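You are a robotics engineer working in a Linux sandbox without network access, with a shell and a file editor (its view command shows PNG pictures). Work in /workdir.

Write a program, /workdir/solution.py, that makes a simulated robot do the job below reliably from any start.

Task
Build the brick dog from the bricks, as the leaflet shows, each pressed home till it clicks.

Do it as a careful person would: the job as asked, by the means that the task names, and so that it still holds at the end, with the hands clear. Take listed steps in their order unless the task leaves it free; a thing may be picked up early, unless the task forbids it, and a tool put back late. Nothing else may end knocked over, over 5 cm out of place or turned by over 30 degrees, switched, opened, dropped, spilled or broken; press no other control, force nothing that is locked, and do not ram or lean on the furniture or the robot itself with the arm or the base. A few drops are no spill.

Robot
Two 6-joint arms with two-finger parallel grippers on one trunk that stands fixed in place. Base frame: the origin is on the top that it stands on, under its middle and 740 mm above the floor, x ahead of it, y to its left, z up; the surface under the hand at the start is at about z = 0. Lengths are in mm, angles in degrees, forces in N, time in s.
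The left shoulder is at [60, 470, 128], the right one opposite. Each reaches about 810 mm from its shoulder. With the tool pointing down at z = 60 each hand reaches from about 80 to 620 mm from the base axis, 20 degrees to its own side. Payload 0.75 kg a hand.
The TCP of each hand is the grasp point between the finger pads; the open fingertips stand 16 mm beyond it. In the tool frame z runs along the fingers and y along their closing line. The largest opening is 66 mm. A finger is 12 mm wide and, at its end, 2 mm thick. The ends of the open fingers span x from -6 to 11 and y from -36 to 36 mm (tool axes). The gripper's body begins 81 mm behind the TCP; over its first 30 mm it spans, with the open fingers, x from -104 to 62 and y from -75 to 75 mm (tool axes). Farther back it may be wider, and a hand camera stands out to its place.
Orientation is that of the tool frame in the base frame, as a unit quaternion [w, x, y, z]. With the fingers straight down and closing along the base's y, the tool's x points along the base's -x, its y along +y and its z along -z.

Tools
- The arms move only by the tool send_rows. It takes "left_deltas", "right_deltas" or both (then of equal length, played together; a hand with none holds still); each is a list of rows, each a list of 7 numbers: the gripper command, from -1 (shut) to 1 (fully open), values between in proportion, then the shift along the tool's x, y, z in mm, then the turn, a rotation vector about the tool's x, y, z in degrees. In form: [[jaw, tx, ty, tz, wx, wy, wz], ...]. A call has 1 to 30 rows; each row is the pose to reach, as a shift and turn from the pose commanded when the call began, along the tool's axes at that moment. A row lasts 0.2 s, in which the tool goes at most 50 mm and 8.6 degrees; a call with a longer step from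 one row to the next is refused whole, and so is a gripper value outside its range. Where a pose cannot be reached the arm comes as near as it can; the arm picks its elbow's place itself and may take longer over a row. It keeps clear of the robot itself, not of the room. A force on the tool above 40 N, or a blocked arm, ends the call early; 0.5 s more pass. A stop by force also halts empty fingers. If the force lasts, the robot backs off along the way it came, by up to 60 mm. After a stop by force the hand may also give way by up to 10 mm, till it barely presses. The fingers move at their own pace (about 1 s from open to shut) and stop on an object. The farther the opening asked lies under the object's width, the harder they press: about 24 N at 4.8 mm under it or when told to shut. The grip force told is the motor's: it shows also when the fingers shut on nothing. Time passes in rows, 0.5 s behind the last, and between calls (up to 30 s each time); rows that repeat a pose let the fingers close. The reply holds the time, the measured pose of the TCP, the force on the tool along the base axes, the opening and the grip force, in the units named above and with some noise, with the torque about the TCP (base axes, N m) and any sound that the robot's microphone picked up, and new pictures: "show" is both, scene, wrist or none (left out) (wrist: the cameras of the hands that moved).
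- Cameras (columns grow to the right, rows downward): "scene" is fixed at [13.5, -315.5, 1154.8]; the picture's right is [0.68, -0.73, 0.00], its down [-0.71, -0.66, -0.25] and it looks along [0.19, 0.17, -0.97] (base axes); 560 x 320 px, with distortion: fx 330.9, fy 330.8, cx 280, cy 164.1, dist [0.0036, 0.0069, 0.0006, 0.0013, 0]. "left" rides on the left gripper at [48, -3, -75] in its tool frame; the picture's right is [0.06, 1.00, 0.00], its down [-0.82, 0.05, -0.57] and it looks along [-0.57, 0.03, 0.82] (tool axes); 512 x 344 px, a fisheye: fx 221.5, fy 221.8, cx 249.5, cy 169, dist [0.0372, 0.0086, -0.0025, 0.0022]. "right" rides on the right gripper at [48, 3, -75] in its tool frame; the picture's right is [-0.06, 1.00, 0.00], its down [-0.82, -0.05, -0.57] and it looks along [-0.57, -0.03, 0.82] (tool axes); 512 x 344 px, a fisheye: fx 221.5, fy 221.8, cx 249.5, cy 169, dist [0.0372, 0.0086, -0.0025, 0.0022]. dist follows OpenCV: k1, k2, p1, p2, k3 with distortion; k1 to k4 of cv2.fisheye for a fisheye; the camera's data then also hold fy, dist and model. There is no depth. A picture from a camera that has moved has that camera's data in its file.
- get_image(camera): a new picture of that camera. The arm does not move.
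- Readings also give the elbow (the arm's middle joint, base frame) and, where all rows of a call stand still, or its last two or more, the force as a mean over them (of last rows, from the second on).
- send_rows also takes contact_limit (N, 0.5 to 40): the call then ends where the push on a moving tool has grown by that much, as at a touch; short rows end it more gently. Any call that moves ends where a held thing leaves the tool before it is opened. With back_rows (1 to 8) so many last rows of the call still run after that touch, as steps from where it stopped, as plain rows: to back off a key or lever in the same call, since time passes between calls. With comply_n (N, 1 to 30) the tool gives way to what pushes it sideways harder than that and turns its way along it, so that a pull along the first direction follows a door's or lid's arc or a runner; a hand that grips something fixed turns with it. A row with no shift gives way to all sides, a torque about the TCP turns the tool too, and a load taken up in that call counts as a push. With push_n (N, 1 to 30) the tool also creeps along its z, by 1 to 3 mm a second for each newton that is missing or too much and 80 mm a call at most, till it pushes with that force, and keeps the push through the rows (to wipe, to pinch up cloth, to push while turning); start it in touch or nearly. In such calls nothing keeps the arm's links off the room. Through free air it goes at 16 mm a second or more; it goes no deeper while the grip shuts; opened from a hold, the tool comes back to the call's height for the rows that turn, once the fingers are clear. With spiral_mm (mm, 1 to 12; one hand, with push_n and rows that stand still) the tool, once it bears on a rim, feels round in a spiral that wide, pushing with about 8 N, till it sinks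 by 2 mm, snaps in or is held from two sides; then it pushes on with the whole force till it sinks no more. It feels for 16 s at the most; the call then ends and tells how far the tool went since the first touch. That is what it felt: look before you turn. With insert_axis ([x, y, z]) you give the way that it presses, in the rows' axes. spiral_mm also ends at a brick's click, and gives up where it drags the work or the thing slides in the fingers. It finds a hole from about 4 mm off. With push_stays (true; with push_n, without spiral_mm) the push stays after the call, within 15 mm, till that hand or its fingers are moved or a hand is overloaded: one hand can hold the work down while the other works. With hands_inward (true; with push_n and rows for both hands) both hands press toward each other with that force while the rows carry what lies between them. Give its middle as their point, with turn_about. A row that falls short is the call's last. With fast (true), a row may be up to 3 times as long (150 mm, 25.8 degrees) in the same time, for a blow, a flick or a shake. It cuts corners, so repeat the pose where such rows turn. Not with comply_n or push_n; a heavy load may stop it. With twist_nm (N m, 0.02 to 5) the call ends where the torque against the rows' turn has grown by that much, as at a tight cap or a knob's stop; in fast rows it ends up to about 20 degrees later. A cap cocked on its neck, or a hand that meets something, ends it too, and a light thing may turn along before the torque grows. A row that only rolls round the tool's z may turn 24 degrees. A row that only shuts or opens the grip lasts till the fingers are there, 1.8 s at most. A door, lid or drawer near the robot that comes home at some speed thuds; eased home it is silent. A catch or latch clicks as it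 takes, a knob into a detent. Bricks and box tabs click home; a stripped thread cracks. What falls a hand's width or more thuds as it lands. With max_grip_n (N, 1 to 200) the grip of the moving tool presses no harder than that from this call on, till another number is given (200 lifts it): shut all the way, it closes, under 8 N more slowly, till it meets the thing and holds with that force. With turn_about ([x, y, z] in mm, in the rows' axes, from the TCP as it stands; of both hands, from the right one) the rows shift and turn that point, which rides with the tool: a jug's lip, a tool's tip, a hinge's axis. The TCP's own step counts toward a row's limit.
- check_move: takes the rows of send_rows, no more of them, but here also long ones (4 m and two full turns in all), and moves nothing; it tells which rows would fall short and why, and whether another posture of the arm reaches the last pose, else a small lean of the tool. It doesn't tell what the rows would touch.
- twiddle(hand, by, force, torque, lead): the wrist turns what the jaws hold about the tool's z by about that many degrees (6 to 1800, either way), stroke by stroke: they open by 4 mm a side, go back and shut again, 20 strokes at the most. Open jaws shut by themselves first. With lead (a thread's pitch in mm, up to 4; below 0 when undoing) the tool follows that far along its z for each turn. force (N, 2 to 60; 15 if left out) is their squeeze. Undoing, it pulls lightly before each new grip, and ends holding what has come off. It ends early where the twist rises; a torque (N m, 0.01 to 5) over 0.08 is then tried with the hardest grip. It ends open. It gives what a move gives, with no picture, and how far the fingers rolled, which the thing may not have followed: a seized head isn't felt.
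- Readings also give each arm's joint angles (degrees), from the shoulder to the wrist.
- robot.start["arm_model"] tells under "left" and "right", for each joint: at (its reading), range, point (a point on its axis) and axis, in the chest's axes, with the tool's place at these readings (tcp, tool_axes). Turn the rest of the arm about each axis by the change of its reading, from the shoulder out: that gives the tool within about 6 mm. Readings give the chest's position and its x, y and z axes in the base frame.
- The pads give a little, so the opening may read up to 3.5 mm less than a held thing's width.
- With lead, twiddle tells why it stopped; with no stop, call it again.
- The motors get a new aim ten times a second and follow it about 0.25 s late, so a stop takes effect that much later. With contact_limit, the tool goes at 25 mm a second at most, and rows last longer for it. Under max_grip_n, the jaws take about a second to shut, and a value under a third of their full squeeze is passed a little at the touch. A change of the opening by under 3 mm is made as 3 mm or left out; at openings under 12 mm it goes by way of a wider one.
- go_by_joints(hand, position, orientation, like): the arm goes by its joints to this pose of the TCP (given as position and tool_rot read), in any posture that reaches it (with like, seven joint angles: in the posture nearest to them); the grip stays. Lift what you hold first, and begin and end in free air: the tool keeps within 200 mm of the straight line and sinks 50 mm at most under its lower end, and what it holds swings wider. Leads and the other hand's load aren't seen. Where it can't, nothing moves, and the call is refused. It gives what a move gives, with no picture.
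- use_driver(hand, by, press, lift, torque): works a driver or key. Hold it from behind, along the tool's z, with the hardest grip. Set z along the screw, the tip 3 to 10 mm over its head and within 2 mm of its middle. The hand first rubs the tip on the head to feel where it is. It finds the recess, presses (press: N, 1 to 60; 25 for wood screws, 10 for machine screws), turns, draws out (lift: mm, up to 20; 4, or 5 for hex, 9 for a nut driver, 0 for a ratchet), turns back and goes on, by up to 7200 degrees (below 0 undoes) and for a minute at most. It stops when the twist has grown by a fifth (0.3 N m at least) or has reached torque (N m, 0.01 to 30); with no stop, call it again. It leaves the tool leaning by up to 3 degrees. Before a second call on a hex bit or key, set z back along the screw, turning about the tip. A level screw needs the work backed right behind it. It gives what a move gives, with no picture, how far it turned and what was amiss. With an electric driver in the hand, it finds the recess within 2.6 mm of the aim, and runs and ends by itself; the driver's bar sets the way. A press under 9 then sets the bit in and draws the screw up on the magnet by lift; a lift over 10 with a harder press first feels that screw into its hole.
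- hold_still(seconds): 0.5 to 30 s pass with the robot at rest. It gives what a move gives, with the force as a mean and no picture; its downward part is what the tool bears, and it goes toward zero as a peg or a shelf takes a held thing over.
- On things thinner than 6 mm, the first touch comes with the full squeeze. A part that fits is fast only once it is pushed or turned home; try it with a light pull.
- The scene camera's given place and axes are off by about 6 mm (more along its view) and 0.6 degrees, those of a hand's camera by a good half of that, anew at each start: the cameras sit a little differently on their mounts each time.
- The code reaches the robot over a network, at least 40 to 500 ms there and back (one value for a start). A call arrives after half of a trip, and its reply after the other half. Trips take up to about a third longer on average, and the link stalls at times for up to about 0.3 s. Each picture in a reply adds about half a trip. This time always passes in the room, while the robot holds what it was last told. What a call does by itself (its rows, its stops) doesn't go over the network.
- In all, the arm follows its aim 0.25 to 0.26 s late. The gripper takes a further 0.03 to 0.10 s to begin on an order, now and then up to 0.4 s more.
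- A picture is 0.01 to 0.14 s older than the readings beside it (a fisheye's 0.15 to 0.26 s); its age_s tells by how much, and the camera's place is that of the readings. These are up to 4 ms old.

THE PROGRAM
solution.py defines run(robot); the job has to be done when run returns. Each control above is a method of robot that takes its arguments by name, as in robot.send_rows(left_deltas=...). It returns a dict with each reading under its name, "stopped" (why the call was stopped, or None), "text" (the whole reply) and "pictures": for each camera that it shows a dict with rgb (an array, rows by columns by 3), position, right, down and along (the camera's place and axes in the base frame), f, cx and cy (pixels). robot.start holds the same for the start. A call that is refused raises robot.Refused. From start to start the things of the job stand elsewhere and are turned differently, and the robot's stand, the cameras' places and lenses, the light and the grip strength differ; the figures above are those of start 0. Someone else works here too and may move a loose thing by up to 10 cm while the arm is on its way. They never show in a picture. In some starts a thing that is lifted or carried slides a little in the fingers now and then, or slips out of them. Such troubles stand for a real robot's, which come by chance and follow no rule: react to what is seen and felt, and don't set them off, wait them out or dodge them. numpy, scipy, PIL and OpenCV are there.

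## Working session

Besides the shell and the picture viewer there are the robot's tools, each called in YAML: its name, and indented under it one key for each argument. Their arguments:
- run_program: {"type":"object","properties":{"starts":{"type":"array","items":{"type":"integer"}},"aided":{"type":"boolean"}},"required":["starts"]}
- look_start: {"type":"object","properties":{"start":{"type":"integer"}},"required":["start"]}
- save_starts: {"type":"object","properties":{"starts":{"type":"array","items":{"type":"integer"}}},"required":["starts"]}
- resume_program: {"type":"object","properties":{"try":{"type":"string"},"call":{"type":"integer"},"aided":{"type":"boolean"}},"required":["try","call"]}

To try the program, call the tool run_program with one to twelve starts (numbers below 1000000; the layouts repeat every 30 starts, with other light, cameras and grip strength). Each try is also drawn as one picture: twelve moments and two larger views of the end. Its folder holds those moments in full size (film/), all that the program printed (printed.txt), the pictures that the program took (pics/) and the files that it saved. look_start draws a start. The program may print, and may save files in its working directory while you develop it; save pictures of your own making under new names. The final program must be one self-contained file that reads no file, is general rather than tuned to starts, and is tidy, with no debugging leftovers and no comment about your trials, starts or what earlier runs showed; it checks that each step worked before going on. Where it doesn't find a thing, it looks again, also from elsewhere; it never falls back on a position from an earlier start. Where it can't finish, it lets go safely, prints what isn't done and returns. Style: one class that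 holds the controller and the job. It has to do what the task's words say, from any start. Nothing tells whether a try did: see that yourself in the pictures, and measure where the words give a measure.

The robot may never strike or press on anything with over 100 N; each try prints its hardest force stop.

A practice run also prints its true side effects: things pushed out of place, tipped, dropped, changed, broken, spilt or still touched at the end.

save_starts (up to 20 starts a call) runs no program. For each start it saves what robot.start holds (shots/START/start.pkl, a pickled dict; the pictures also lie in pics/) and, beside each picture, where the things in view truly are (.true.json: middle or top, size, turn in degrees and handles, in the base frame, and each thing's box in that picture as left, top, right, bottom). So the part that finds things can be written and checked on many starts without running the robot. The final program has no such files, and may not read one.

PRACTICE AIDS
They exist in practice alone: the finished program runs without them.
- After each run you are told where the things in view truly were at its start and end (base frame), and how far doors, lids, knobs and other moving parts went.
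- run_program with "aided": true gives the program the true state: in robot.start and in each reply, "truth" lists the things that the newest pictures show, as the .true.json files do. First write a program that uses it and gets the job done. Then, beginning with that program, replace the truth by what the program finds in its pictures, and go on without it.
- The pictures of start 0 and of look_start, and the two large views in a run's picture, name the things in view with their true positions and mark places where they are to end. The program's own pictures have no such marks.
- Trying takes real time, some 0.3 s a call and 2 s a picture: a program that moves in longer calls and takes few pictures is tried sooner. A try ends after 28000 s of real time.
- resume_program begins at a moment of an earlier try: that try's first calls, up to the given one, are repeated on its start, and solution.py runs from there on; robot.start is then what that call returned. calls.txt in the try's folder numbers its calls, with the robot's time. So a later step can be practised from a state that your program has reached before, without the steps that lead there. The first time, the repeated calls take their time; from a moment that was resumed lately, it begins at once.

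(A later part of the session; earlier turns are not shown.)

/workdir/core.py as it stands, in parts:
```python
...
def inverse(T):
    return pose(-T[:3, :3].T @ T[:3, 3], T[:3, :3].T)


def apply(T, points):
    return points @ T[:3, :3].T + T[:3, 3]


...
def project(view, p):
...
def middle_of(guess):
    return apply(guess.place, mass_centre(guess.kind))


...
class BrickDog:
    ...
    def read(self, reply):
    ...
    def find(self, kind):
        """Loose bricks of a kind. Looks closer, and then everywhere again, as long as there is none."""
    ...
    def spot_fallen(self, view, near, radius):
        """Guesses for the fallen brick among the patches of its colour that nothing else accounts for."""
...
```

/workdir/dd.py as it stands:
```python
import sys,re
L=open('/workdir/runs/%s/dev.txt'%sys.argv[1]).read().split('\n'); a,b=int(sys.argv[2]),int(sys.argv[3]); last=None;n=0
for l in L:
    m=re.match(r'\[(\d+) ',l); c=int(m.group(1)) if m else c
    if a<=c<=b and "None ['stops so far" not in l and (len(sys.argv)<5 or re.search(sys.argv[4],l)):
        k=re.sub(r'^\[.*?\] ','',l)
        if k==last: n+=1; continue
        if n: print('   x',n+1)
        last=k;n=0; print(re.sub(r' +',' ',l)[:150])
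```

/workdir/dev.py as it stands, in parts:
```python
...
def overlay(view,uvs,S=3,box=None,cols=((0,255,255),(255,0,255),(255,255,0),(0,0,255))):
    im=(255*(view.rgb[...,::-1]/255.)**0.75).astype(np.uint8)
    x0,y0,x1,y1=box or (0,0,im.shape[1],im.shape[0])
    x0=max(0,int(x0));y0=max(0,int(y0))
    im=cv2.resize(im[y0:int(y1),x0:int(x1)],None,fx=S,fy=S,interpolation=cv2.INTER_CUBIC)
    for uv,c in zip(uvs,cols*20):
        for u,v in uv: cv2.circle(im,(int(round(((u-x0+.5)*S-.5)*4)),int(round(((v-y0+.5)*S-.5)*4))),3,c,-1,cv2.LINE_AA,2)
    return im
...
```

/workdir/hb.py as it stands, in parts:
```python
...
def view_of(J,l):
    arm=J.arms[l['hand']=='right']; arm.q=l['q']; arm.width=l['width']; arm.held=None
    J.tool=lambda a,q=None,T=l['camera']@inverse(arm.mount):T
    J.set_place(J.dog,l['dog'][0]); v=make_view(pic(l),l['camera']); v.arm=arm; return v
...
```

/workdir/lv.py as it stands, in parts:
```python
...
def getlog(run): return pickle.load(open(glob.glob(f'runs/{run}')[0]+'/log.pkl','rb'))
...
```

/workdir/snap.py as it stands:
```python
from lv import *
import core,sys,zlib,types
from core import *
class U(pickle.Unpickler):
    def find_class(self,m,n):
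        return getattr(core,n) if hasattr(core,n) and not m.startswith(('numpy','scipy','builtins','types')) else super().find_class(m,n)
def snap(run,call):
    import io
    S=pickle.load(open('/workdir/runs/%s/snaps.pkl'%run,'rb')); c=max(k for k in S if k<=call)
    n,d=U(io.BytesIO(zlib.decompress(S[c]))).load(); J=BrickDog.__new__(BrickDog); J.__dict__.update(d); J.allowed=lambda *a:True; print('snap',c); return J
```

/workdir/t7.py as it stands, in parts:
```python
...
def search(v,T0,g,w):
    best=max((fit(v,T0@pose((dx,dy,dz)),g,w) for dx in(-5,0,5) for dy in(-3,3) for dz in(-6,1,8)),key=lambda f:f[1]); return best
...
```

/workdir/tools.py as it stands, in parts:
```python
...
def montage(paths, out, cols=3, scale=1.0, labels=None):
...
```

View /workdir/tmp/a.png

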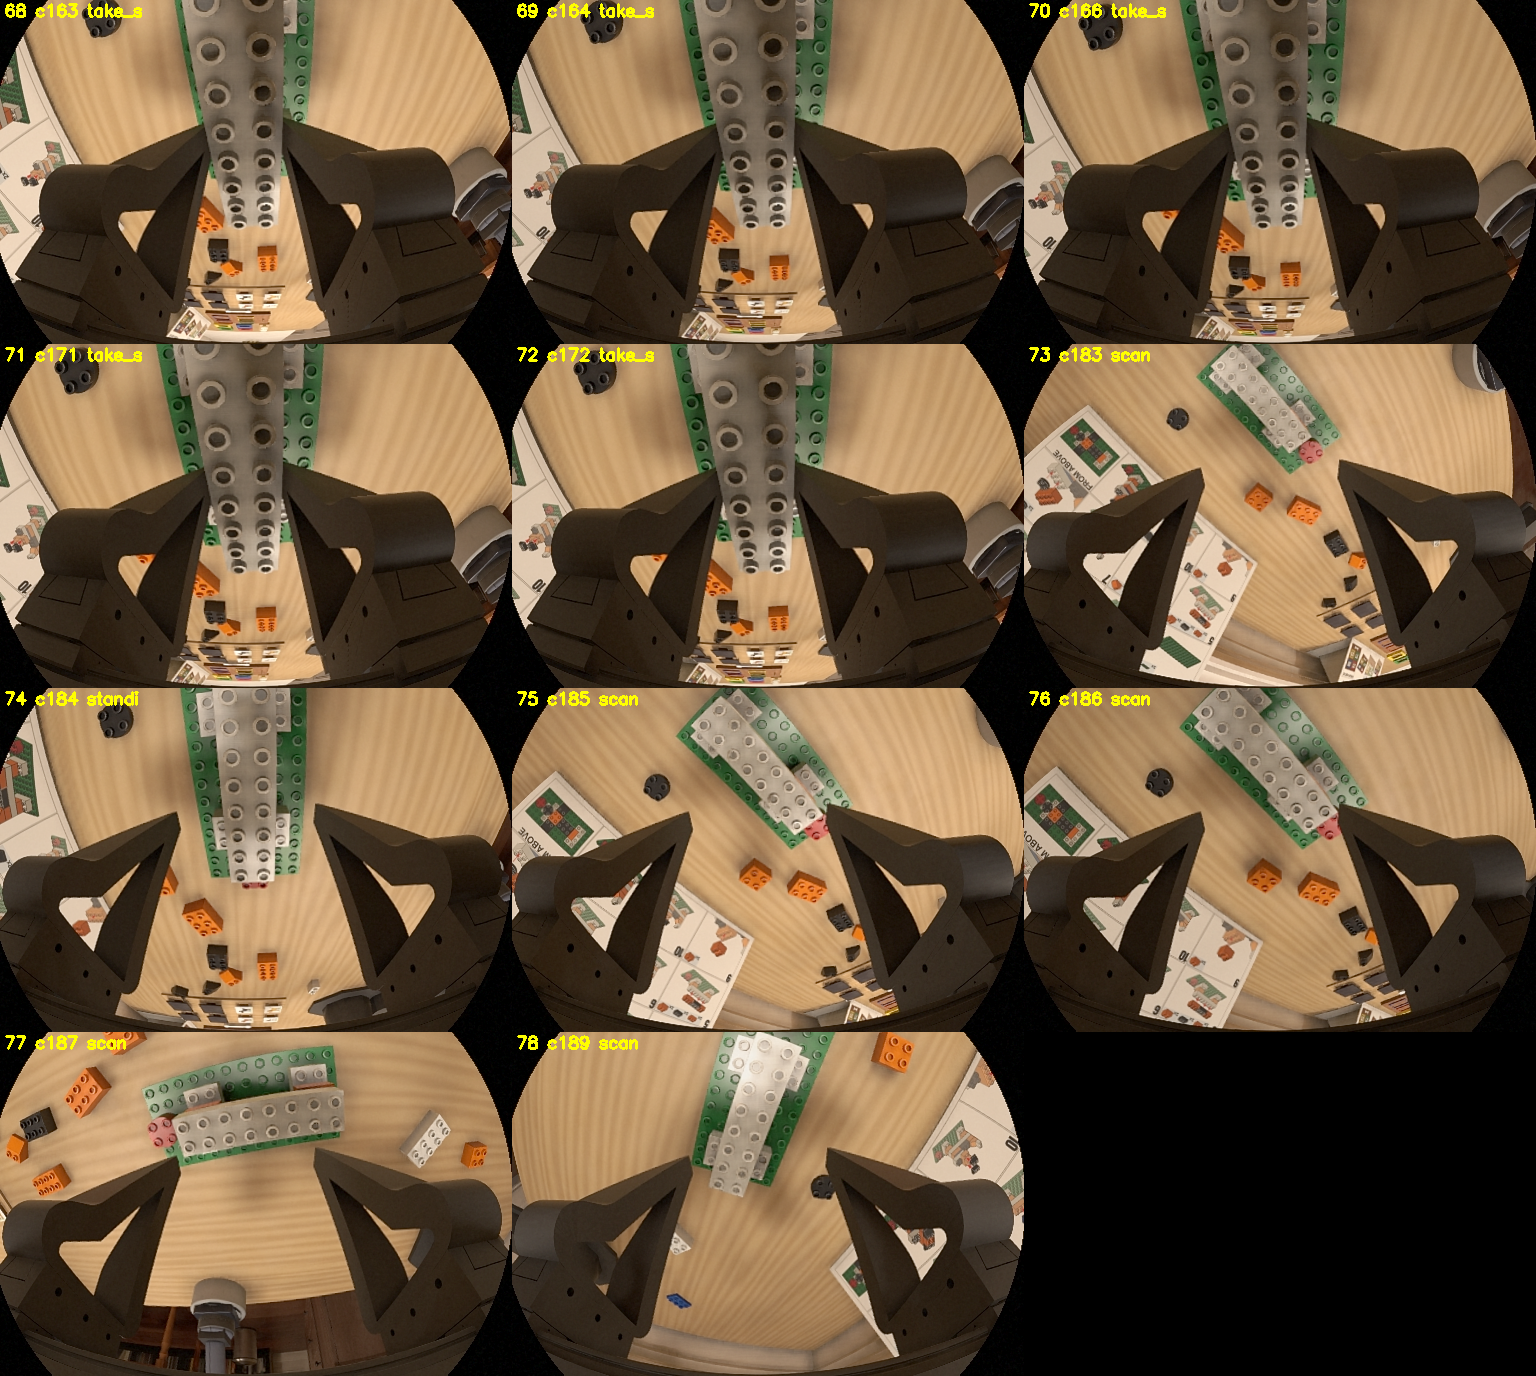

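```bash
cd /workdir; export OMP_NUM_THREADS=1 OPENBLAS_NUM_THREADS=1; cat > t33.py <<'E'
from hb import *
np.set_printoptions(suppress=True,precision=2,linewidth=160)
ims=[]
for run,calls,near in (('039_start49',(566,568,570),(189,-105,18)),('039_start53',(186,187,189),(321,-111,63))):
  L=[l for l in getlog(run)['log'] if l['call'] in calls]
  J=snap(run,calls[0]-1); near=np.array(near,float)
  for l in L:
    v=view_of(J,l); G=J.spot_fallen(v,near,50); g=max(G,key=lambda g:g.score)
    print(g.kind,g.place,g.fit.match,g.fit.count,g.leans)
    u=project(v,apply(inverse(v.camera),middle_of(g))).clip((100,100),(412,244))
    ims.append(overlay(v,[g.fit.uv],2.5,(u[0]-100,u[1]-100,u[0]+100,u[1]+100)))
montage(ims,'tmp/a.png',3)
E
python t33.py
```

```text
snap 564
black slope [[  -0.34   -0.23    0.91  186.58]
 [   0.94   -0.16    0.31 -105.25]
 [   0.08    0.96    0.27   14.55]
 [   0.      0.      0.      1.  ]] 0.557812558431633 167 True
black slope [[  0.31   0.01  -0.95 210.63]
 [ -0.93   0.18  -0.31 -98.42]
 [  0.17   0.98   0.07  21.12]
 [  0.     0.     0.     1.  ]] 0.6252717528281887 240 True
black slope [[  0.34   0.35  -0.87 206.24]
 [ -0.12  -0.9   -0.41 -97.01]
 [ -0.93   0.24  -0.26  22.49]
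 [  0.     0.     0.     1.  ]] 0.6701578591358087 219 True
snap 184
white 2x8 [[ -0.11  -0.2   -0.97 335.47]
 [ -0.85   0.53  -0.02 -93.19]
 [  0.52   0.83  -0.23  55.46]
 [  0.     0.     0.     1.  ]] 0.6588771031719515 632 True
white 2x8 [[  0.38  -0.91   0.17 311.7 ]
 [ -0.12  -0.22  -0.97 -99.8 ]
 [  0.92   0.35  -0.19  69.97]
 [  0.     0.     0.     1.  ]] 0.42188466583216105 576 True
white 2x8 [[  -0.06    0.04   -1.    323.58]
 [  -0.28   -0.96   -0.02 -121.78]
 [  -0.96    0.28    0.07   53.28]
 [   0.      0.      0.      1.  ]] 0.8240646041979808 310 True
```

View /workdir/tmp/a.png

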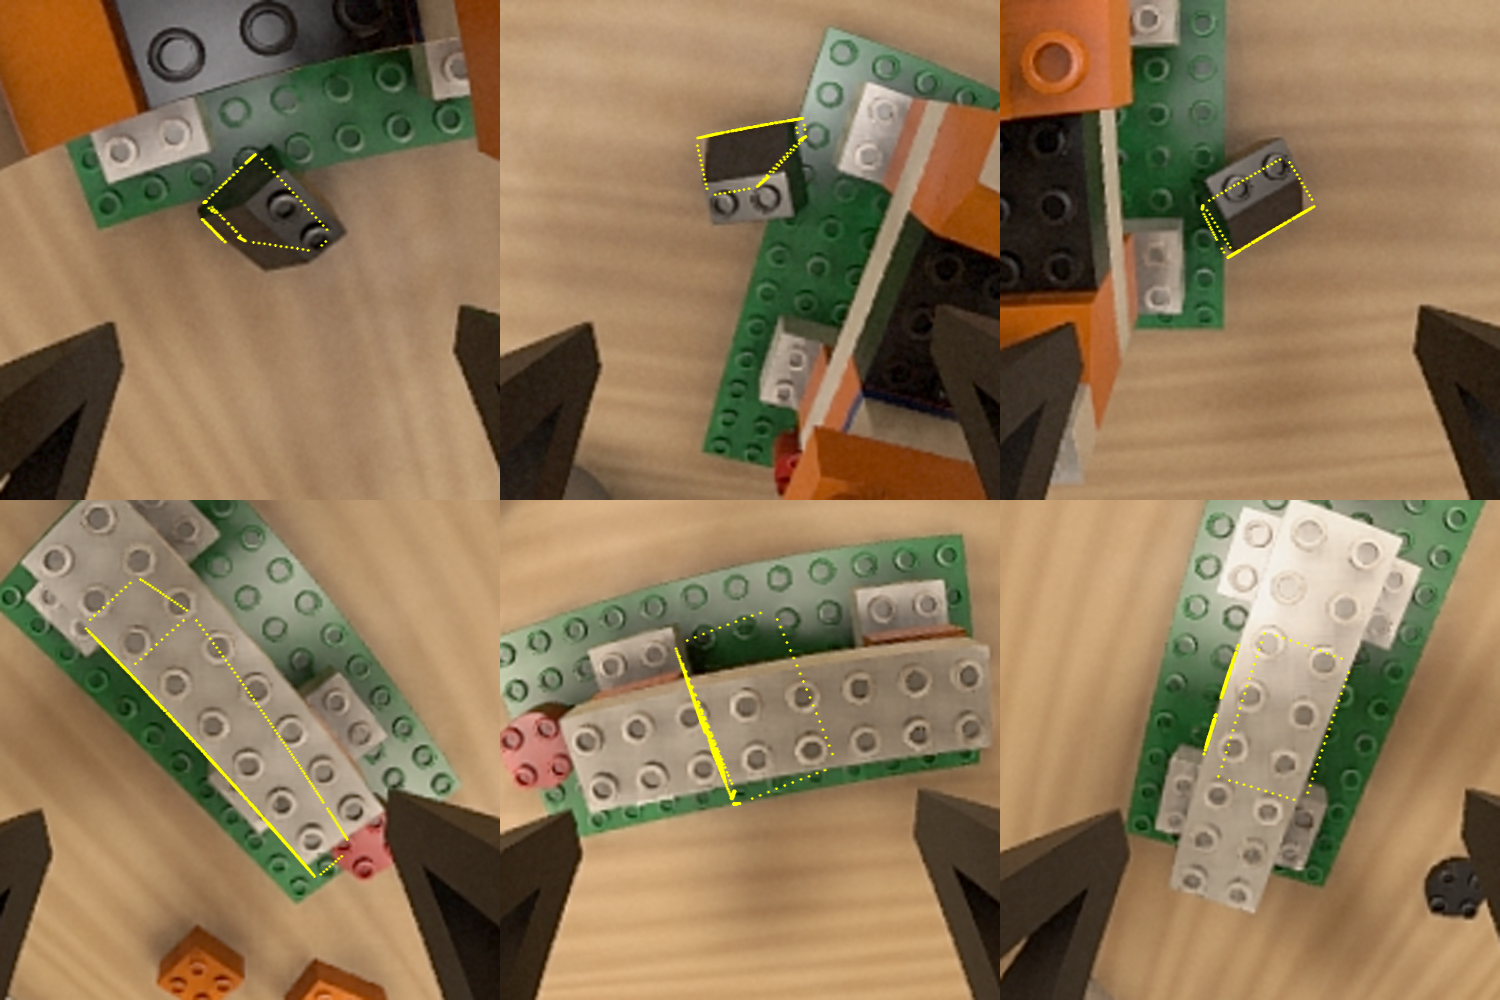

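```bash
cd /workdir; export OMP_NUM_THREADS=1 OPENBLAS_NUM_THREADS=1; ls runs | tail -50 | tr '\n' ' '; cat > t34.py <<'E'
import glob,re,numpy as np
R=[]
for f in sorted(glob.glob('runs/03[0-9]*/dev.txt')):
    L=open(f).read().split('\n'); step=0
    for i,l in enumerate(L):
        m=re.search(r'DONE (\d+)',l)
        if m: step=int(m[1])+1
        m=re.search(r'lying aside ([\d.]+) above ([-\d.]+)',l)
        if m:
            nxt=[x for x in L[i+1:i+4] if ' reply' not in x][0]
            pressed='press' in nxt and 'TOP' not in nxt
            d=[float(x) for x in re.findall(r'/(-?[\d.]+)',nxt)] if pressed else [0]
            F=[float(x) for x in re.findall(r'(-?\d+)/',nxt)] if pressed else [0]
            R.append((f.split('/')[1],l.split()[0][1:],step,float(m[1]),float(m[2]),pressed,'click' in nxt,'pop' in nxt,max(d),max(F)))
print(len(R))
A=[0,.4,.6,.8,1,1.3,1.6,2,9]; B=[-9,1,2.3,3,3.4,3.8,4.2,4.6,5.2,9]
for name,sel in (('body',lambda r:r[2]<16),('ears',lambda r:r[2]>=16)):
  print(name,'rows above, cols aside: click/pressed/all',A)
  for b0,b1 in zip(B,B[1:]):
    print('%4.1f'%b0,*['%10s'%('%d/%d/%d'%(sum(r[6] for r in S),sum(r[5] for r in S),len(S)) if S else '') for a0,a1 in zip(A,A[1:]) for S in [[r for r in R if sel(r) and a0<=r[3]<a1 and b0<=r[4]<b1]]])
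for r in R:
    if r[5] and not r[6] and (r[9]>24 or r[7]): print(r)
E
python t34.py | cut -c1-160 | head -90
```

```text
025_start5 025_start6 026_start11 026_start3 026_start5 026_start9 027_start10 027_start2 027_start7 027_start8 028_start7 029_start0 029_start17 029_start28 029_start4 029_start7 029_start8 030_start0 031_start1 031_start12 031_start16 031_start23 032_start43 032_start44 033_start43 034_start43 035_start43 036_start43 037_start1 037_start14 037_start23 037_start6 038_start45 038_start48 038_start50 038_start51 038_start55 038_start73 039_start31 039_start42 039_start46 039_start49 039_start52 039_start53 039_start54 039_start56 039_start57 039_start59 039_start74 039_start80 Traceback (most recent call last):
  File "/workdir/t34.py", line 10, in <module>
    nxt=[x for x in L[i+1:i+4] if ' reply' not in x][0]
        ~~~~~~~~~~~~~~~~~~~~~~~~~~~~~~~~~~~~~~~~~~~~^^^
IndexError: list index out of range
```

```bash
cd /workdir; export OMP_NUM_THREADS=1 OPENBLAS_NUM_THREADS=1; sed -i "s/if ' reply' not in x\]\[0\]/if ' reply' not in x]+['']; nxt=nxt[0]/" t34.py; python t34.py | cut -c1-160 | head -90
```

```text
591
body rows above, cols aside: click/pressed/all [0, 0.4, 0.6, 0.8, 1, 1.3, 1.6, 2, 9]
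-9.0      0/0/1                 0/0/2                 0/0/2      0/1/2      1/1/1      0/0/1
 1.0      2/2/3      1/1/1      0/0/1                 1/1/1                 0/1/1           
 2.3      5/5/7      8/8/8      5/5/5      2/2/2      3/3/3                 3/3/4           
 3.0   17/19/21      6/6/7      2/2/2      0/0/1      1/1/1      0/0/2      1/1/1           
 3.4   20/20/20   11/11/11     6/9/11      3/3/5      1/1/4      1/1/1                 0/0/2
 3.8   11/13/13   18/19/21   13/13/16     2/8/16     2/6/12      0/0/5      0/0/3      0/0/5
 4.2      8/9/9   12/12/14   11/14/15      1/7/7    5/10/13      0/0/5      0/0/3      0/0/5
 4.6   17/17/17   16/17/18   15/18/19    7/11/13     3/4/11     0/0/12     0/0/10      0/0/9
 5.2   12/16/16   19/29/30    7/11/12     1/1/21     0/0/14      0/0/8      0/0/9     0/0/28
ears rows above, cols aside: click/pressed/all [0, 0.4, 0.6, 0.8, 1, 1.3, 1.6, 2, 9]
-9.0      0/0/3                 0/0/2      0/0/1                                            
 1.0      1/1/1                 2/2/2                                                       
 2.3      3/3/3                 0/0/1      2/2/2      0/1/1                            0/1/1
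 3.0                                                                        1/2/2           
 3.4                            2/2/2      1/1/1                            0/0/1      0/0/1
 3.8      0/1/1                 0/0/1                                                       
 4.2      1/1/1                 1/1/1      0/1/1                                            
 4.6      3/3/3      2/2/2      1/1/1      1/2/2      0/0/3      0/0/1                      
 5.2                 2/2/2                            0/0/1      0/0/1      0/0/2      0/0/1
('037_start6', '46', 0, 0.24, 3.23, True, False, False, 0.4, 34.0)
('038_start51', '454', 13, 0.95, 3.98, True, False, False, 1.1, 25.0)
('038_start51', '507', 15, 0.95, 4.52, True, False, False, 0.4, 25.0)
('039_start42', '619', 11, 0.27, 4.58, True, False, False, 0.2, 29.0)
('039_start42', '671', 12, 0.24, 4.06, True, False, False, 0.8, 29.0)
('039_start42', '798', 12, 0.45, 3.9, True, False, False, 0.5, 33.0)
('039_start46', '123', 2, 0.49, 5.41, True, False, False, 6.2, 30.0)
('039_start46', '556', 15, 1.69, 1.85, True, False, False, 1.8, 33.0)
('039_start49', '535', 16, 2.05, 2.95, True, False, True, 0.6, 29.0)
('039_start52', '476', 14, 0.28, 3.36, True, False, True, 3.7, 11.0)
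('039_start54', '414', 12, 0.16, 5.62, True, False, False, 2.7, 35.0)
('039_start56', '463', 4, 1.1, 4.48, True, False, False, 1.2, 34.0)
('039_start57', '268', 6, 0.67, 3.65, True, False, False, 0.2, 35.0)
('039_start59', '423', 12, 0.77, 5.91, True, False, False, 3.3, 37.0)
('039_start74', '43', 0, 0.31, 3.81, True, False, False, 1.0, 29.0)
```

```bash
cd /workdir; export OMP_NUM_THREADS=1 OPENBLAS_NUM_THREADS=1; cp -r src src_ok039; grep -l "CONFIRM" runs/*/dev.txt | while read f; do echo $f $(grep -c CONFIRM $f) $(grep CONFIRM $f | grep -vc NO) $(ls $(dirname $f) | grep -c snaps); done; cat mk.sh ed.py; sed -n 150,200p src/v0.py
```

```text
runs/037_start1/dev.txt 13 8 1
runs/037_start14/dev.txt 12 11 1
runs/037_start23/dev.txt 7 7 1
runs/037_start6/dev.txt 8 8 1
runs/038_start50/dev.txt 7 1 1
runs/039_start42/dev.txt 13 5 1
runs/039_start46/dev.txt 1 1 1
runs/039_start49/dev.txt 8 0 1
runs/039_start53/dev.txt 19 2 1
cd /workdir; python fmt.py core.py v0 k0 d0 g0 p0 j0 j1; python fmt.py final.py v0 k0 d0 g0 p0 j0 j1 z0
cat core.py src/dev_tail.py $1 > solution.py; cd tmp; python -c "import sys; sys.path.insert(0,'..'); import solution"
def sub(path, *pairs):
    s=open('/workdir/src/%s.py'%path).read()
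    for a,b in pairs:
        assert s.count(a)==1,(path,a,s.count(a))
        s=s.replace(a,b)
    open('/workdir/src/%s.py'%path,'w').write(s)

def sample(image, uv, mode=cv2.INTER_LINEAR):
    if uv.size == 0:
        return np.zeros(uv.shape[:-1] + image.shape[2:], image.dtype)
    grid = uv.reshape(-1, uv.shape[-2], 2).astype(np.float32)
    out = cv2.remap(image, grid, None, mode, borderMode=cv2.BORDER_CONSTANT)
    return out.reshape(uv.shape[:-1] + image.shape[2:])

def ring(radius, z, count):
    a = (np.arange(count) + 0.5) * 2 * np.pi / count
    out = np.c_[np.cos(a), np.sin(a), np.zeros(count)]
    return out * radius + [0, 0, z], np.c_[-out[:, 1], out[:, 0], out[:, 2]], out

def line(a, b, spacing=1.6):
    a, b = np.array(a, float), np.array(b, float)
    length = np.linalg.norm(b - a)
    count = max(1, int((length - 2) / spacing))
    s = (length / 2 + (np.arange(count) - (count - 1) / 2) * spacing) / length
    return a + s[:, None] * (b - a), np.tile((b - a) / length, (count, 1))

def joined(curves):
    """Points and tangents of several curves as one."""
    return tuple(np.vstack(column) for column in zip(*curves))

@lru_cache(None)
def shape(kind):
    """A piece's faces and edges; the origin is in the middle of its underside, and a slope falls toward x."""
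    colour, nx, ny, height, form = KINDS[kind]
    a, b = nx * PITCH / 2 - GAP, ny * PITCH / 2 - GAP
    studs = np.array([[(i - (nx - 1) / 2) * PITCH, (j - (ny - 1) / 2) * PITCH, height]
                      for i in range(1 if form == 'slope' else nx) for j in range(ny)])
    planes = [[0, 0, 1, height], [0, 0, -1, 0]]
    if form == 'round':
        edges = [ring(a, z, 60)[:2] for z in (0, height)]
        planes += [[*n, a] for n in ring(a, 0, 24)[2]]
        corners = np.vstack([ring(a, z, 24)[0] for z in (0, height)])
        hollow = [ring(a - WALL, 0, 50)[:2]]
    else:
        side = [(-a, 0), (a, 0), (a, height), (-a, height)]
        planes += [[1, 0, 0, a], [-1, 0, 0, a], [0, 1, 0, b], [0, -1, 0, b]]
        if form == 'slope':
            side[2:3] = [(a, SLOPE_LIP), (0, height)]
            n = unit(np.array([height - SLOPE_LIP, 0, a]))
            planes.append([*n, n[2] * height])
        edges = [line((x, -b, z), (x, b, z)) for x, z in side]
        edges += [line((p[0], y, p[1]), (q[0], y, q[1])) for y in (-b, b) for p, q in zip(side, side[1:] + side[:1])]
        corners = np.array([(x, y, z) for x, z in side for y in (-b, b)])
        inner = np.array([(1, 1, 0), (-1, 1, 0), (-1, -1, 0), (1, -1, 0)]) * [a - WALL, b - WALL, 0]
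        hollow = [line(p, q) for p, q in zip(inner, np.roll(inner, 1, 0))]
        tubes = [ring(radius, 0, 14) for radius in (STUD_RADIUS, PITCH / np.sqrt(2) - STUD_RADIUS)]
        hollow += [(p + [(i - nx / 2) * PITCH, 0, 0], t) for i in range(1, nx) for p, t, _ in tubes]
```

```bash
cd /workdir; export OMP_NUM_THREADS=1 OPENBLAS_NUM_THREADS=1; for s in 42 46 56; do echo == $s; python dd.py 039_start$s 0 1200 "SETB|STRAY|reply|moved|TOP|rejected|UNSEEN|CONFIRM|settle|put down|ASKEW" | cut -c1-190 | head -70; done
```

```text
== 42
[147 286] rejected base 0.62 659 [-0.43 -1.42 -2.14 -0.55 0.32 0.04]
[147 286] UNSEEN dog [('held', 0.55, 208), ('base', 0.62, 659)]
[268 482] put down white 2x8 
[337 592] put down orange 2x3 
[411 724] put down black 2x3 
[682 1183] TOP PRESS 12 standing [ 4.46 0.05 3.25 -0.03 -1.12 0.21]
[682 1183] SETBACK the white 1x2 has come off again
[688 1211] CONFIRM [102.66 -71.27 31.4 ] NO
[692 1227] CONFIRM [ 62.31 -87.98 14.93] NO
[700 1275] CONFIRM [ 65.71 -144.54 19.12] NO
[705 1300] CONFIRM [128.73 -94.52 16.14] NO
[712 1338] CONFIRM [ 108.28 -145.88 29.04] NO
[724 1383] CONFIRM [ 35.89 -252.95 16.86] NO
[729 1413] CONFIRM [ 80.17 -111.35 124.99] [ 77.92 -109.76 112.49] [ -1. 0. 0. 112.45] False
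[729 1413] plan white 1x2 [ 77.92 -109.76 0. ] right cost 3.6/3.5 (1, 1, 8, 1) ASKEW [ -1. 0. 0. 112.45]
[737 1442] put down white 1x2 ('FLIP', array([-0.35, -0.01, 0.94, 2.88]), 0.5)
[748 1490] CONFIRM [ 239.83 -297.59 7.82] [ 239.94 -297.85 7.82] [-1. 0. -0. 7.83] False
[748 1490] plan white 1x2 [ 239.94 -297.85 0. ] right cost 1.6/1.5 (1, 1, 16, 0) ASKEW [-1. 0. -0. 7.95]
[756 1516] put down white 1x2 ('FLIP', array([-0.33, 0. , 0.94, 2.67]), 0.7)
[767 1562] CONFIRM [ 221.46 -296.52 11.85] [ 221.64 -296.5 11.81] [-0. 0. 1. -0.15] False
[810 1630] TOP PRESS 12 standing None
[810 1630] SETBACK the white 1x2 has come off again
[820 1677] CONFIRM [121.15 -95.84 19.87] NO
[824 1693] CONFIRM [ 61.14 -80.54 26.65] NO
[829 1720] CONFIRM [229. -36.17 18.55] [233.52 -32.97 6.83] [-1. 0. -0. 6.85] False
[829 1720] plan white 1x2 [233.52 -32.97 0. ] right cost 1.5/1.5 (1, 1, 16, 0) ASKEW [-1. 0. -0. 7.93]
[836 1742] put down white 1x2 ('FLIP', array([-0.35, -0. , 0.94, 2.81]), 0.6)
[847 1782] CONFIRM [ 353.63 -147.61 11.95] [ 353.57 -147.72 12.28] [-0. 0. 1. 0.32] False
[911 1883] put down orange 2x4 
== 46
[138 364] TOP PRESS 2 standing [ 0.4 0.03 1.91 -0.66 0.7 0.01]
[252 626] put down black 2x3 
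[350 834] put down blue plate 
[441 1074] put down white 1x2 
[478 1177] put down orange 2x4 
[570 1408] TOP PRESS 15 standing [-0.01 0.21 0.63 0.22 0.3 0.16]
[586 1454] settle False 4 [-0.17 0.99 2.72 0.15 -0.13 0.08] [-0.6, 0.4, -0.9] [0.04, -0.12, 0.03] [-0.07 -0.53 -1.59 -0.1 0.57 0.01]
[632 1586] put down black slope 
[646 1640] CONFIRM [128.26 18.89 10.81] [128.26 18.89 10.81] [-0. 0. 1. -1.16] False
== 56
[94 245] SETBACK the white 2x4 does not find its studs
[95 247] put down white 2x4 
[203 486] SETBACK the white 2x4 does not find its studs
[204 488] put down white 2x4 
[284 634] dog moved [389.41 -86.49 421.97] [389.07 -92.69 63.52]
[358 796] SETBACK the orange 2x2 does not find its studs
[359 798] put down orange 2x2 
[480 1022] SETBACK the orange 2x2 does not find its studs
[481 1024] put down orange 2x2 
[579 1223] put down black 2x3 
[759 1620] SETBACK the white 2x4 does not find its studs
[760 1621] put down white 2x4 
[805 1725] put down white 1x2 
[843 1810] put down orange 2x4 
[879 1898] settle False 4 [-0.65 -0.64 -1.18 -0.17 0.22 -0.31] [-6.8, -0.5, 13.3] [-0.35, -0.09, -0.08] [-0.01 -0.28 -0.02 -0.3 0.05 -0.03]
[941 2050] put down black slope 
[959 2099] STRAY False [-1.32 -0.44 12.39 0.67 -0.7 -0.12] go
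[981 2148] put down black slope 
```

```bash
cd /workdir; export OMP_NUM_THREADS=1 OPENBLAS_NUM_THREADS=1; python dd.py 039_start42 590 683 | cut -c1-170 | head -50;  python dd.py 039_start42 770 811 | cut -c1-170; echo; python dd.py 039_start56 20 130 | cut -c1-170 | head -60
```

```text
[602 1045] lying aside 1.79 above 5.30 [-1.45 0.89 5.3 0.29 -0.76 0.24] F 5.4 n 3 m 0.65 0.51
[606 1056] lying aside 1.81 above 4.98 [ 1.53 0.96 4.98 0.61 0.38 -0.02] F 1.7 n 2 m 0.63 0.51
[610 1068] lying aside 0.98 above 5.52 [ 0.9 -0.18 5.52 0.2 0.1 -0.27] F 1.2 n 2 m 0.62 0.50
[614 1079] lying aside 0.59 above 5.40 [-0.2 0.55 5.4 0.27 -0.2 0.01] F -0.2 n 2 m 0.65 0.51
[618 1084] press 8/0.5 14/0.5 18/0.5 2/0.5
[619 1084] lying aside 0.27 above 4.58 [-0.24 -0.05 4.58 -0.07 -0.26 -0.09] F 1.7 n 2 m 0.65 0.49
[627 1093] press 9/-0.0 11/-0.0 10/-0.0 15/-0.0 22/-0.0 27/0.1 29/0.2 0/0.2
[628 1093] lying aside 0.47 above 4.25 [-0.15 -0.27 4.25 0.41 -0.13 -0.35] F 0.1 n 2 m 0.66 0.50
[633 1108] lying aside 0.34 above 4.79 [ 0.23 0.2 4.79 0.3 0.19 -0.09] F 1.7 n 3 m 0.65 0.51
[639 1115] press 6/0.9 10/1.2 16/1.4 20/1.6 24/4.2 click -3/4.2
[641 1120] DONE 11 white 2x4 pushes 0 pops 0 asks 241
[657 1120] plan white 1x2 [ 318.52 -103.3 -24.24] right cost 0.1/0.0 (0, 0, 0, 0) 
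[671 1169] lying aside 0.24 above 4.06 [-0.2 0.07 4.06 -0.1 0.04 0.21] F 0.2 n 2 m 0.61 0.52
[678 1177] press 6/0.2 13/0.2 16/0.2 22/0.2 24/0.3 29/0.5 -2/0.8
[679 1177] grip 0.58 135 [-0.36 -0.03 -0.29 0.04 -1.65 -0.02]
[679 1177] lying aside 0.23 above 3.30 [ 0.1 0.2 3.3 0.14 -1.7 0.06] F -1.9 n 2 m 0.58 0.54
[682 1183] TOP PRESS 12 standing [ 4.46 0.05 3.25 -0.03 -1.12 0.21]
[682 1183] SETBACK the white 1x2 has come off again
[682 1183] look at [ 81.53 -111.58] 170
[683 1189] fallen? 32 [102.66 -71.27 31.4 ] [ 0.27 0.95 0.14 29.69] 0.49 2.6
[683 1189] look at [102.66 -71.27] 116
[783 1562] plan white 1x2 [ 221.64 -296.52 149.58] right cost 0.1/0.0 (180, 0, 0, 0) 
[798 1614] lying aside 0.45 above 3.90 [ 0.3 -0.33 3.9 -0.29 -0.09 -0.04] F -0.2 n 3 m 0.63 0.52
[806 1623] press 6/-0.0 10/0.1 16/0.1 20/0.1 28/0.2 27/0.4 33/0.5 -0/0.4
[807 1623] lying aside 0.52 above 3.39 [ 0.32 -0.41 3.39 -0.23 0.97 0. ] F -0.5 n 3 m 0.63 0.53
[810 1630] TOP PRESS 12 standing None
[810 1630] SETBACK the white 1x2 has come off again
[810 1630] look at [ 80.46 -112.67] 170

[26 73] SURVEYED known 17 unknown 14 foot 534.0
[30 73] plan white 2x4 [ 145.34 -154.94 80.63] right cost 0.0/0.0 (0, 0, 0, 0) 
[46 121] lying aside 1.21 above 5.13 [ 0.47 1.04 5.13 0.13 -0.13 -0.16] F 2.7 n 4 m 0.66 0.58
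[52 138] lying aside 2.48 above 4.33 [-0.68 -2.35 4.33 -0.11 -0.15 0.08] F 0.8 n 4 m 0.65 0.57
[59 158] lying aside 0.76 above 4.40 [ 0.07 0.68 4.4 -0.01 -0.01 0.18] F 3.5 n 5 m 0.66 0.58
[63 162] press 8/-0.0 14/0.2 16/0.2 -1/0.1
[64 162] lying aside 0.76 above 4.29 [0.06 0.7 4.29 0.11 0.24 0.15] F -1.3 n 5 m 0.65 0.58
[69 176] lying aside 1.48 above 5.16 [ 0.15 1.45 5.16 0.29 -0.05 -0.04] F 2.1 n 3 m 0.66 0.57
[73 186] lying aside 1.78 above 5.61 [ 0.12 1.69 5.61 0.43 -0.17 -0.2 ] F 3.1 n 2 m 0.66 0.57
[78 200] lying aside 1.45 above 4.26 [-0.34 -1.4 4.26 -0.18 -0.24 0.02] F 1.7 n 3 m 0.65 0.56
[88 229] lying aside 1.49 above 5.09 [ 0.44 1.26 5.09 0.22 -0.34 -0.34] F 0.7 n 8 m 0.66 0.56
[93 243] lying aside 2.07 above 4.55 [-0.39 1.97 4.55 0.38 -0.09 0.14] F 3.6 n 3 m 0.65 0.58
[94 245] SETBACK the white 2x4 does not find its studs
[95 247] put down white 2x4 
[100 260] at [ 270.07 -220.59 59.74]
[104 260] plan white 2x4 [ 270.92 -220.24 59.68] right cost 0.0/0.0 (0, 0, 0, 0) 
[118 296] lying aside 0.33 above 3.78 [ 0.17 -0.16 3.78 -0.04 -0.19 0.25] F 2.8 n 3 m 0.64 0.59
[126 304] press 8/0.5 13/0.8 17/1.1 21/1.3 22/2.2 28/3.9 30/4.0 -1/3.9 click
[128 307] DONE 0 white 2x4 pushes 0 pops 0 asks 8
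```

```bash
cd /workdir; export OMP_NUM_THREADS=1 OPENBLAS_NUM_THREADS=1; cat > t35.py <<'E'
import glob,re,numpy as np,collections
C=collections.defaultdict(list); N=[]
for f in sorted(glob.glob('runs/03[0-9]*/dev.txt'))+sorted(glob.glob('runs/04[0-9]*/dev.txt')):
    L=open(f).read().split('\n'); step=0
    for i,l in enumerate(L):
        m=re.search(r'DONE (\d+)',l)
        if m: step=int(m[1])+1
        if '  press' in l:
            F=[float(x) for x in re.findall(r'(-?\d+)/',l)]; d=[float(x) for x in re.findall(r'/(-?[\d.]+)',l)]
            if 'click' in l:
                C[step].append(max(F))
            elif max(F)>25: N.append((f.split('/')[1],step,max(F),max(d),[x[x.find(']')+1:][:75].strip() for x in L[i+1:i+5] if 'grip' not in x][:3]))
for s in sorted(C): print(s,len(C[s]),np.percentile(C[s],[10,50,90,100]))
for n in N: print(*n[:4],' | '.join(n[4]))
E
python t35.py | cut -c1-260 | head -70
```

```text
0 26 [19.  26.  30.5 34. ]
1 22 [17.7 28.  31.9 34. ]
2 21 [10. 16. 27. 29.]
3 21 [13. 18. 25. 30.]
4 21 [14. 18. 24. 31.]
5 18 [19.8 23.  26.3 32. ]
6 16 [18. 21. 27. 32.]
7 16 [15.  19.5 26.  28. ]
8 16 [13.5 23.  31.  32. ]
9 16 [18.  22.  27.5 28. ]
10 16 [11.  20.5 26.  28. ]
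11 16 [17.  21.5 29.  32. ]
12 14 [ 7.3 12.  15.7 16. ]
13 16 [ 9.5 15.  19.5 21. ]
14 16 [ 9. 18. 23. 26.]
15 16 [13.5 16.  25.5 29. ]
16 13 [ 7.   9.  12.8 14. ]
17 15 [ 8.  17.  23.2 31. ]
037_start6 0 34.0 0.4 lying aside 0.34 above 2.92 [-0.25 -0.13  2.92  0.09  0.08  0.09] F -0.2 | rejected base 0.54 1782 [-1.53 -0.85  1.73  1.36  0.97  0.25] | rejected base 0.54 1782 [-1.53 -0.85  1.73  1.36  0.97  0.25]
038_start48 17 37.0 0.1 TOP PRESS 17 standing [ 0.7   0.96 -2.27 -0.63 -0.36 -1.61] | press 18/0.3 18/0.3 20/0.3 31/0.3 28/0.3 click 1/0.1 | DONE 17 black slope pushes 2 pops 1 asks 20
038_start55 16 32.0 0.1 TOP PRESS 16 standing [ 0.39 -0.23 -0.85  0.41 -0.25  0.21] | reply ['heard: click'] | DONE 16 black slope pushes 1 pops 1 asks 14
039_start31 17 31.0 0.4 TOP PRESS 17 standing [-0.15 -0.02  0.05  0.5   0.75 -0.1 ] | reply ['heard: click'] | DONE 17 black slope pushes 1 pops 4 asks 48
039_start42 11 29.0 0.2 lying aside 0.47 above 4.25 [-0.15 -0.27  4.25  0.41 -0.13 -0.35] F 0.1 | lying aside 0.34 above 4.79 [ 0.23  0.2   4.79  0.3   0.19 -0.09] F 1.7 | press 6/0.9 10/1.2 16/1.4 20/1.6 24/4.2 click -3/4.2
039_start42 12 29.0 0.8 lying aside 0.23 above 3.30 [ 0.1   0.2   3.3   0.14 -1.7   0.06] F -1.9 | TOP PRESS 12 standing [ 4.46  0.05  3.25 -0.03 -1.12  0.21] | SETBACK the white 1x2 has come off again
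039_start42 12 33.0 0.5 lying aside 0.52 above 3.39 [ 0.32 -0.41  3.39 -0.23  0.97  0.  ] F -0.5 | TOP PRESS 12 standing None | SETBACK the white 1x2 has come off again
039_start46 2 30.0 6.2 lying aside 0.66 above -0.83 [ 0.63  0.18 -0.83 -0.02 -0.18 -0.04] F -0. | TOP PRESS 2 standing [ 0.4   0.03  1.91 -0.66  0.7   0.01] | press 9/1.2 click 1/1.3
039_start46 15 33.0 1.8 lying aside 1.36 above -0.00 [ 0.08 -1.35 -0.   -0.83  0.39  0.03] F -2. | TOP PRESS 15 standing [-0.01  0.21  0.63  0.22  0.3   0.16] | press 6/0.1 click 2/0.2
039_start49 16 29.0 0.6 TOP PRESS 15 standing [-0.14 -0.25 -0.15  1.03  0.32  0.09] | press 9/0.4 click 1/0.4 | TOP PRESS 16 standing None
039_start52 17 28.0 0.1 TOP PRESS 17 standing [ 0.54  0.01 -0.92 -0.54 -2.17  0.1 ] | reply ['heard: click'] | DONE 17 black slope pushes 1 pops 2 asks 53
039_start53 5 32.0 1.1 look at [ 317.93 -102.54] 230 | TOP PRESS 5 standing [ 1.32  0.59  4.02  0.13  1.91 -1.21] | SETBACK the white 2x8 has come off again
039_start54 12 35.0 2.7 lying aside 1.59 above 3.31 [ 0.19  1.58  3.31 -0.24  0.04  0.  ] F -3.4 | lying aside 0.28 above 4.69 [ 0.04  0.27  4.69  0.04  0.08 -0.27] F -0.2 | press 6/1.5 8/5.6 click 5/5.5
039_start56 4 34.0 1.2 lying aside 2.72 above 3.46 [-0.13 -2.71  3.46  0.02  0.04  0.05] F 4.7 | lying aside 1.87 above 3.84 [ 1.31 -1.3   3.84  0.07 -0.07  0.07] F 0.4 | lying aside 1.32 above 4.02 [-1.    0.81  4.02  0.22 -0.24  0.16] F 1.7
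039_start57 6 35.0 0.2 lying aside 0.79 above 3.70 [-0.44 -0.5   3.7   0.06  0.08  0.41] F -1.8 | lying aside 0.79 above 3.85 [ 0.24  0.62  3.85  0.41  0.3  -0.42] F 2.1 | press 6/0.6 12/1.0 18/1.3 16/3.9 click -1/3.8
039_start59 12 37.0 3.3 lying aside 0.83 above 3.22 [-0.39 -0.68  3.22 -0.28  0.1   0.59] F -0.7 | TOP PRESS 12 standing [-0.52  0.86  3.93 -1.37 -0.28  0.02] | reply ['stopped in row 2 (right hand): the force on the tool passed its
039_start59 12 40.0 0.3 TOP PRESS 12 standing [-0.59  1.12  4.18 -1.28 -0.57 -0.09] | STRAY True [ -4.5   -5.2  -22.9   -2.75   2.42   0.02] press | press 12/0.1 20/0.1 18/0.2 22/0.2 30/0.2 39/0.3 -5/-22.6
039_start59 12 39.0 0.3 TOP PRESS 12 standing [-0.65  1.09  4.32 -1.4  -0.53  0.02] | reply ['stopped in row 1 (right hand): the force on the tool passed its | press 9/-0.0 14/0.1 18/0.1 26/0.2 29/0.2 37/0.2 1/-0.1 -4/-0.2
039_start59 12 37.0 0.2 TOP PRESS 12 standing [-0.42  1.09  3.66 -1.24 -0.46  0.3 ] | press 7/2.7 click 1/2.7 | DONE 12 white 1x2 pushes 4 pops 0 asks 30
039_start59 16 32.0 0.2 TOP PRESS 16 standing [ 0.21  0.21 -0.5  -0.28  0.13 -0.59] | reply ['heard: click'] | DONE 16 black slope pushes 1 pops 1 asks 30
039_start74 0 29.0 1.0 lying aside 0.25 above 2.63 [-0.17 -0.12  2.63 -0.04  0.05 -0.13] F -2.8 | TOP PRESS 0 standing [ 0.02 -0.01  2.68 -0.46  0.09 -0.23] | press 11/0.0 17/0.0 20/-0.0 26/-0.0 25/2.5 click -1/2.5
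039_start80 16 36.0 0.2 TOP PRESS 16 standing [ 0.04 -0.07  0.02 -0.24 -0.04 -0.27] | press 11/0.0 15/0.1 21/0.1 27/0.2 30/0.2 40/0.2 2/0.0 | TOP PRESS 15 standing [-0.08  0.08  0.11  0.39 -0.07 -0.04]
039_start80 16 40.0 0.2 TOP PRESS 15 standing [-0.08  0.08  0.11  0.39 -0.07 -0.04] | reply ['stopped in row 1 (right hand): the force on the tool passed its | press 13/-0.0 14/0.1 22/0.1 24/0.1 28/0.2 36/0.2 1/-0.0 -1/-0.5
039_start80 16 36.0 0.2 TOP PRESS 16 standing [ 0.11  0.02 -0.14 -0.18 -0.02 -0.34] | reply ['heard: click'] | DONE 16 black slope pushes 3 pops 1 asks 0
```

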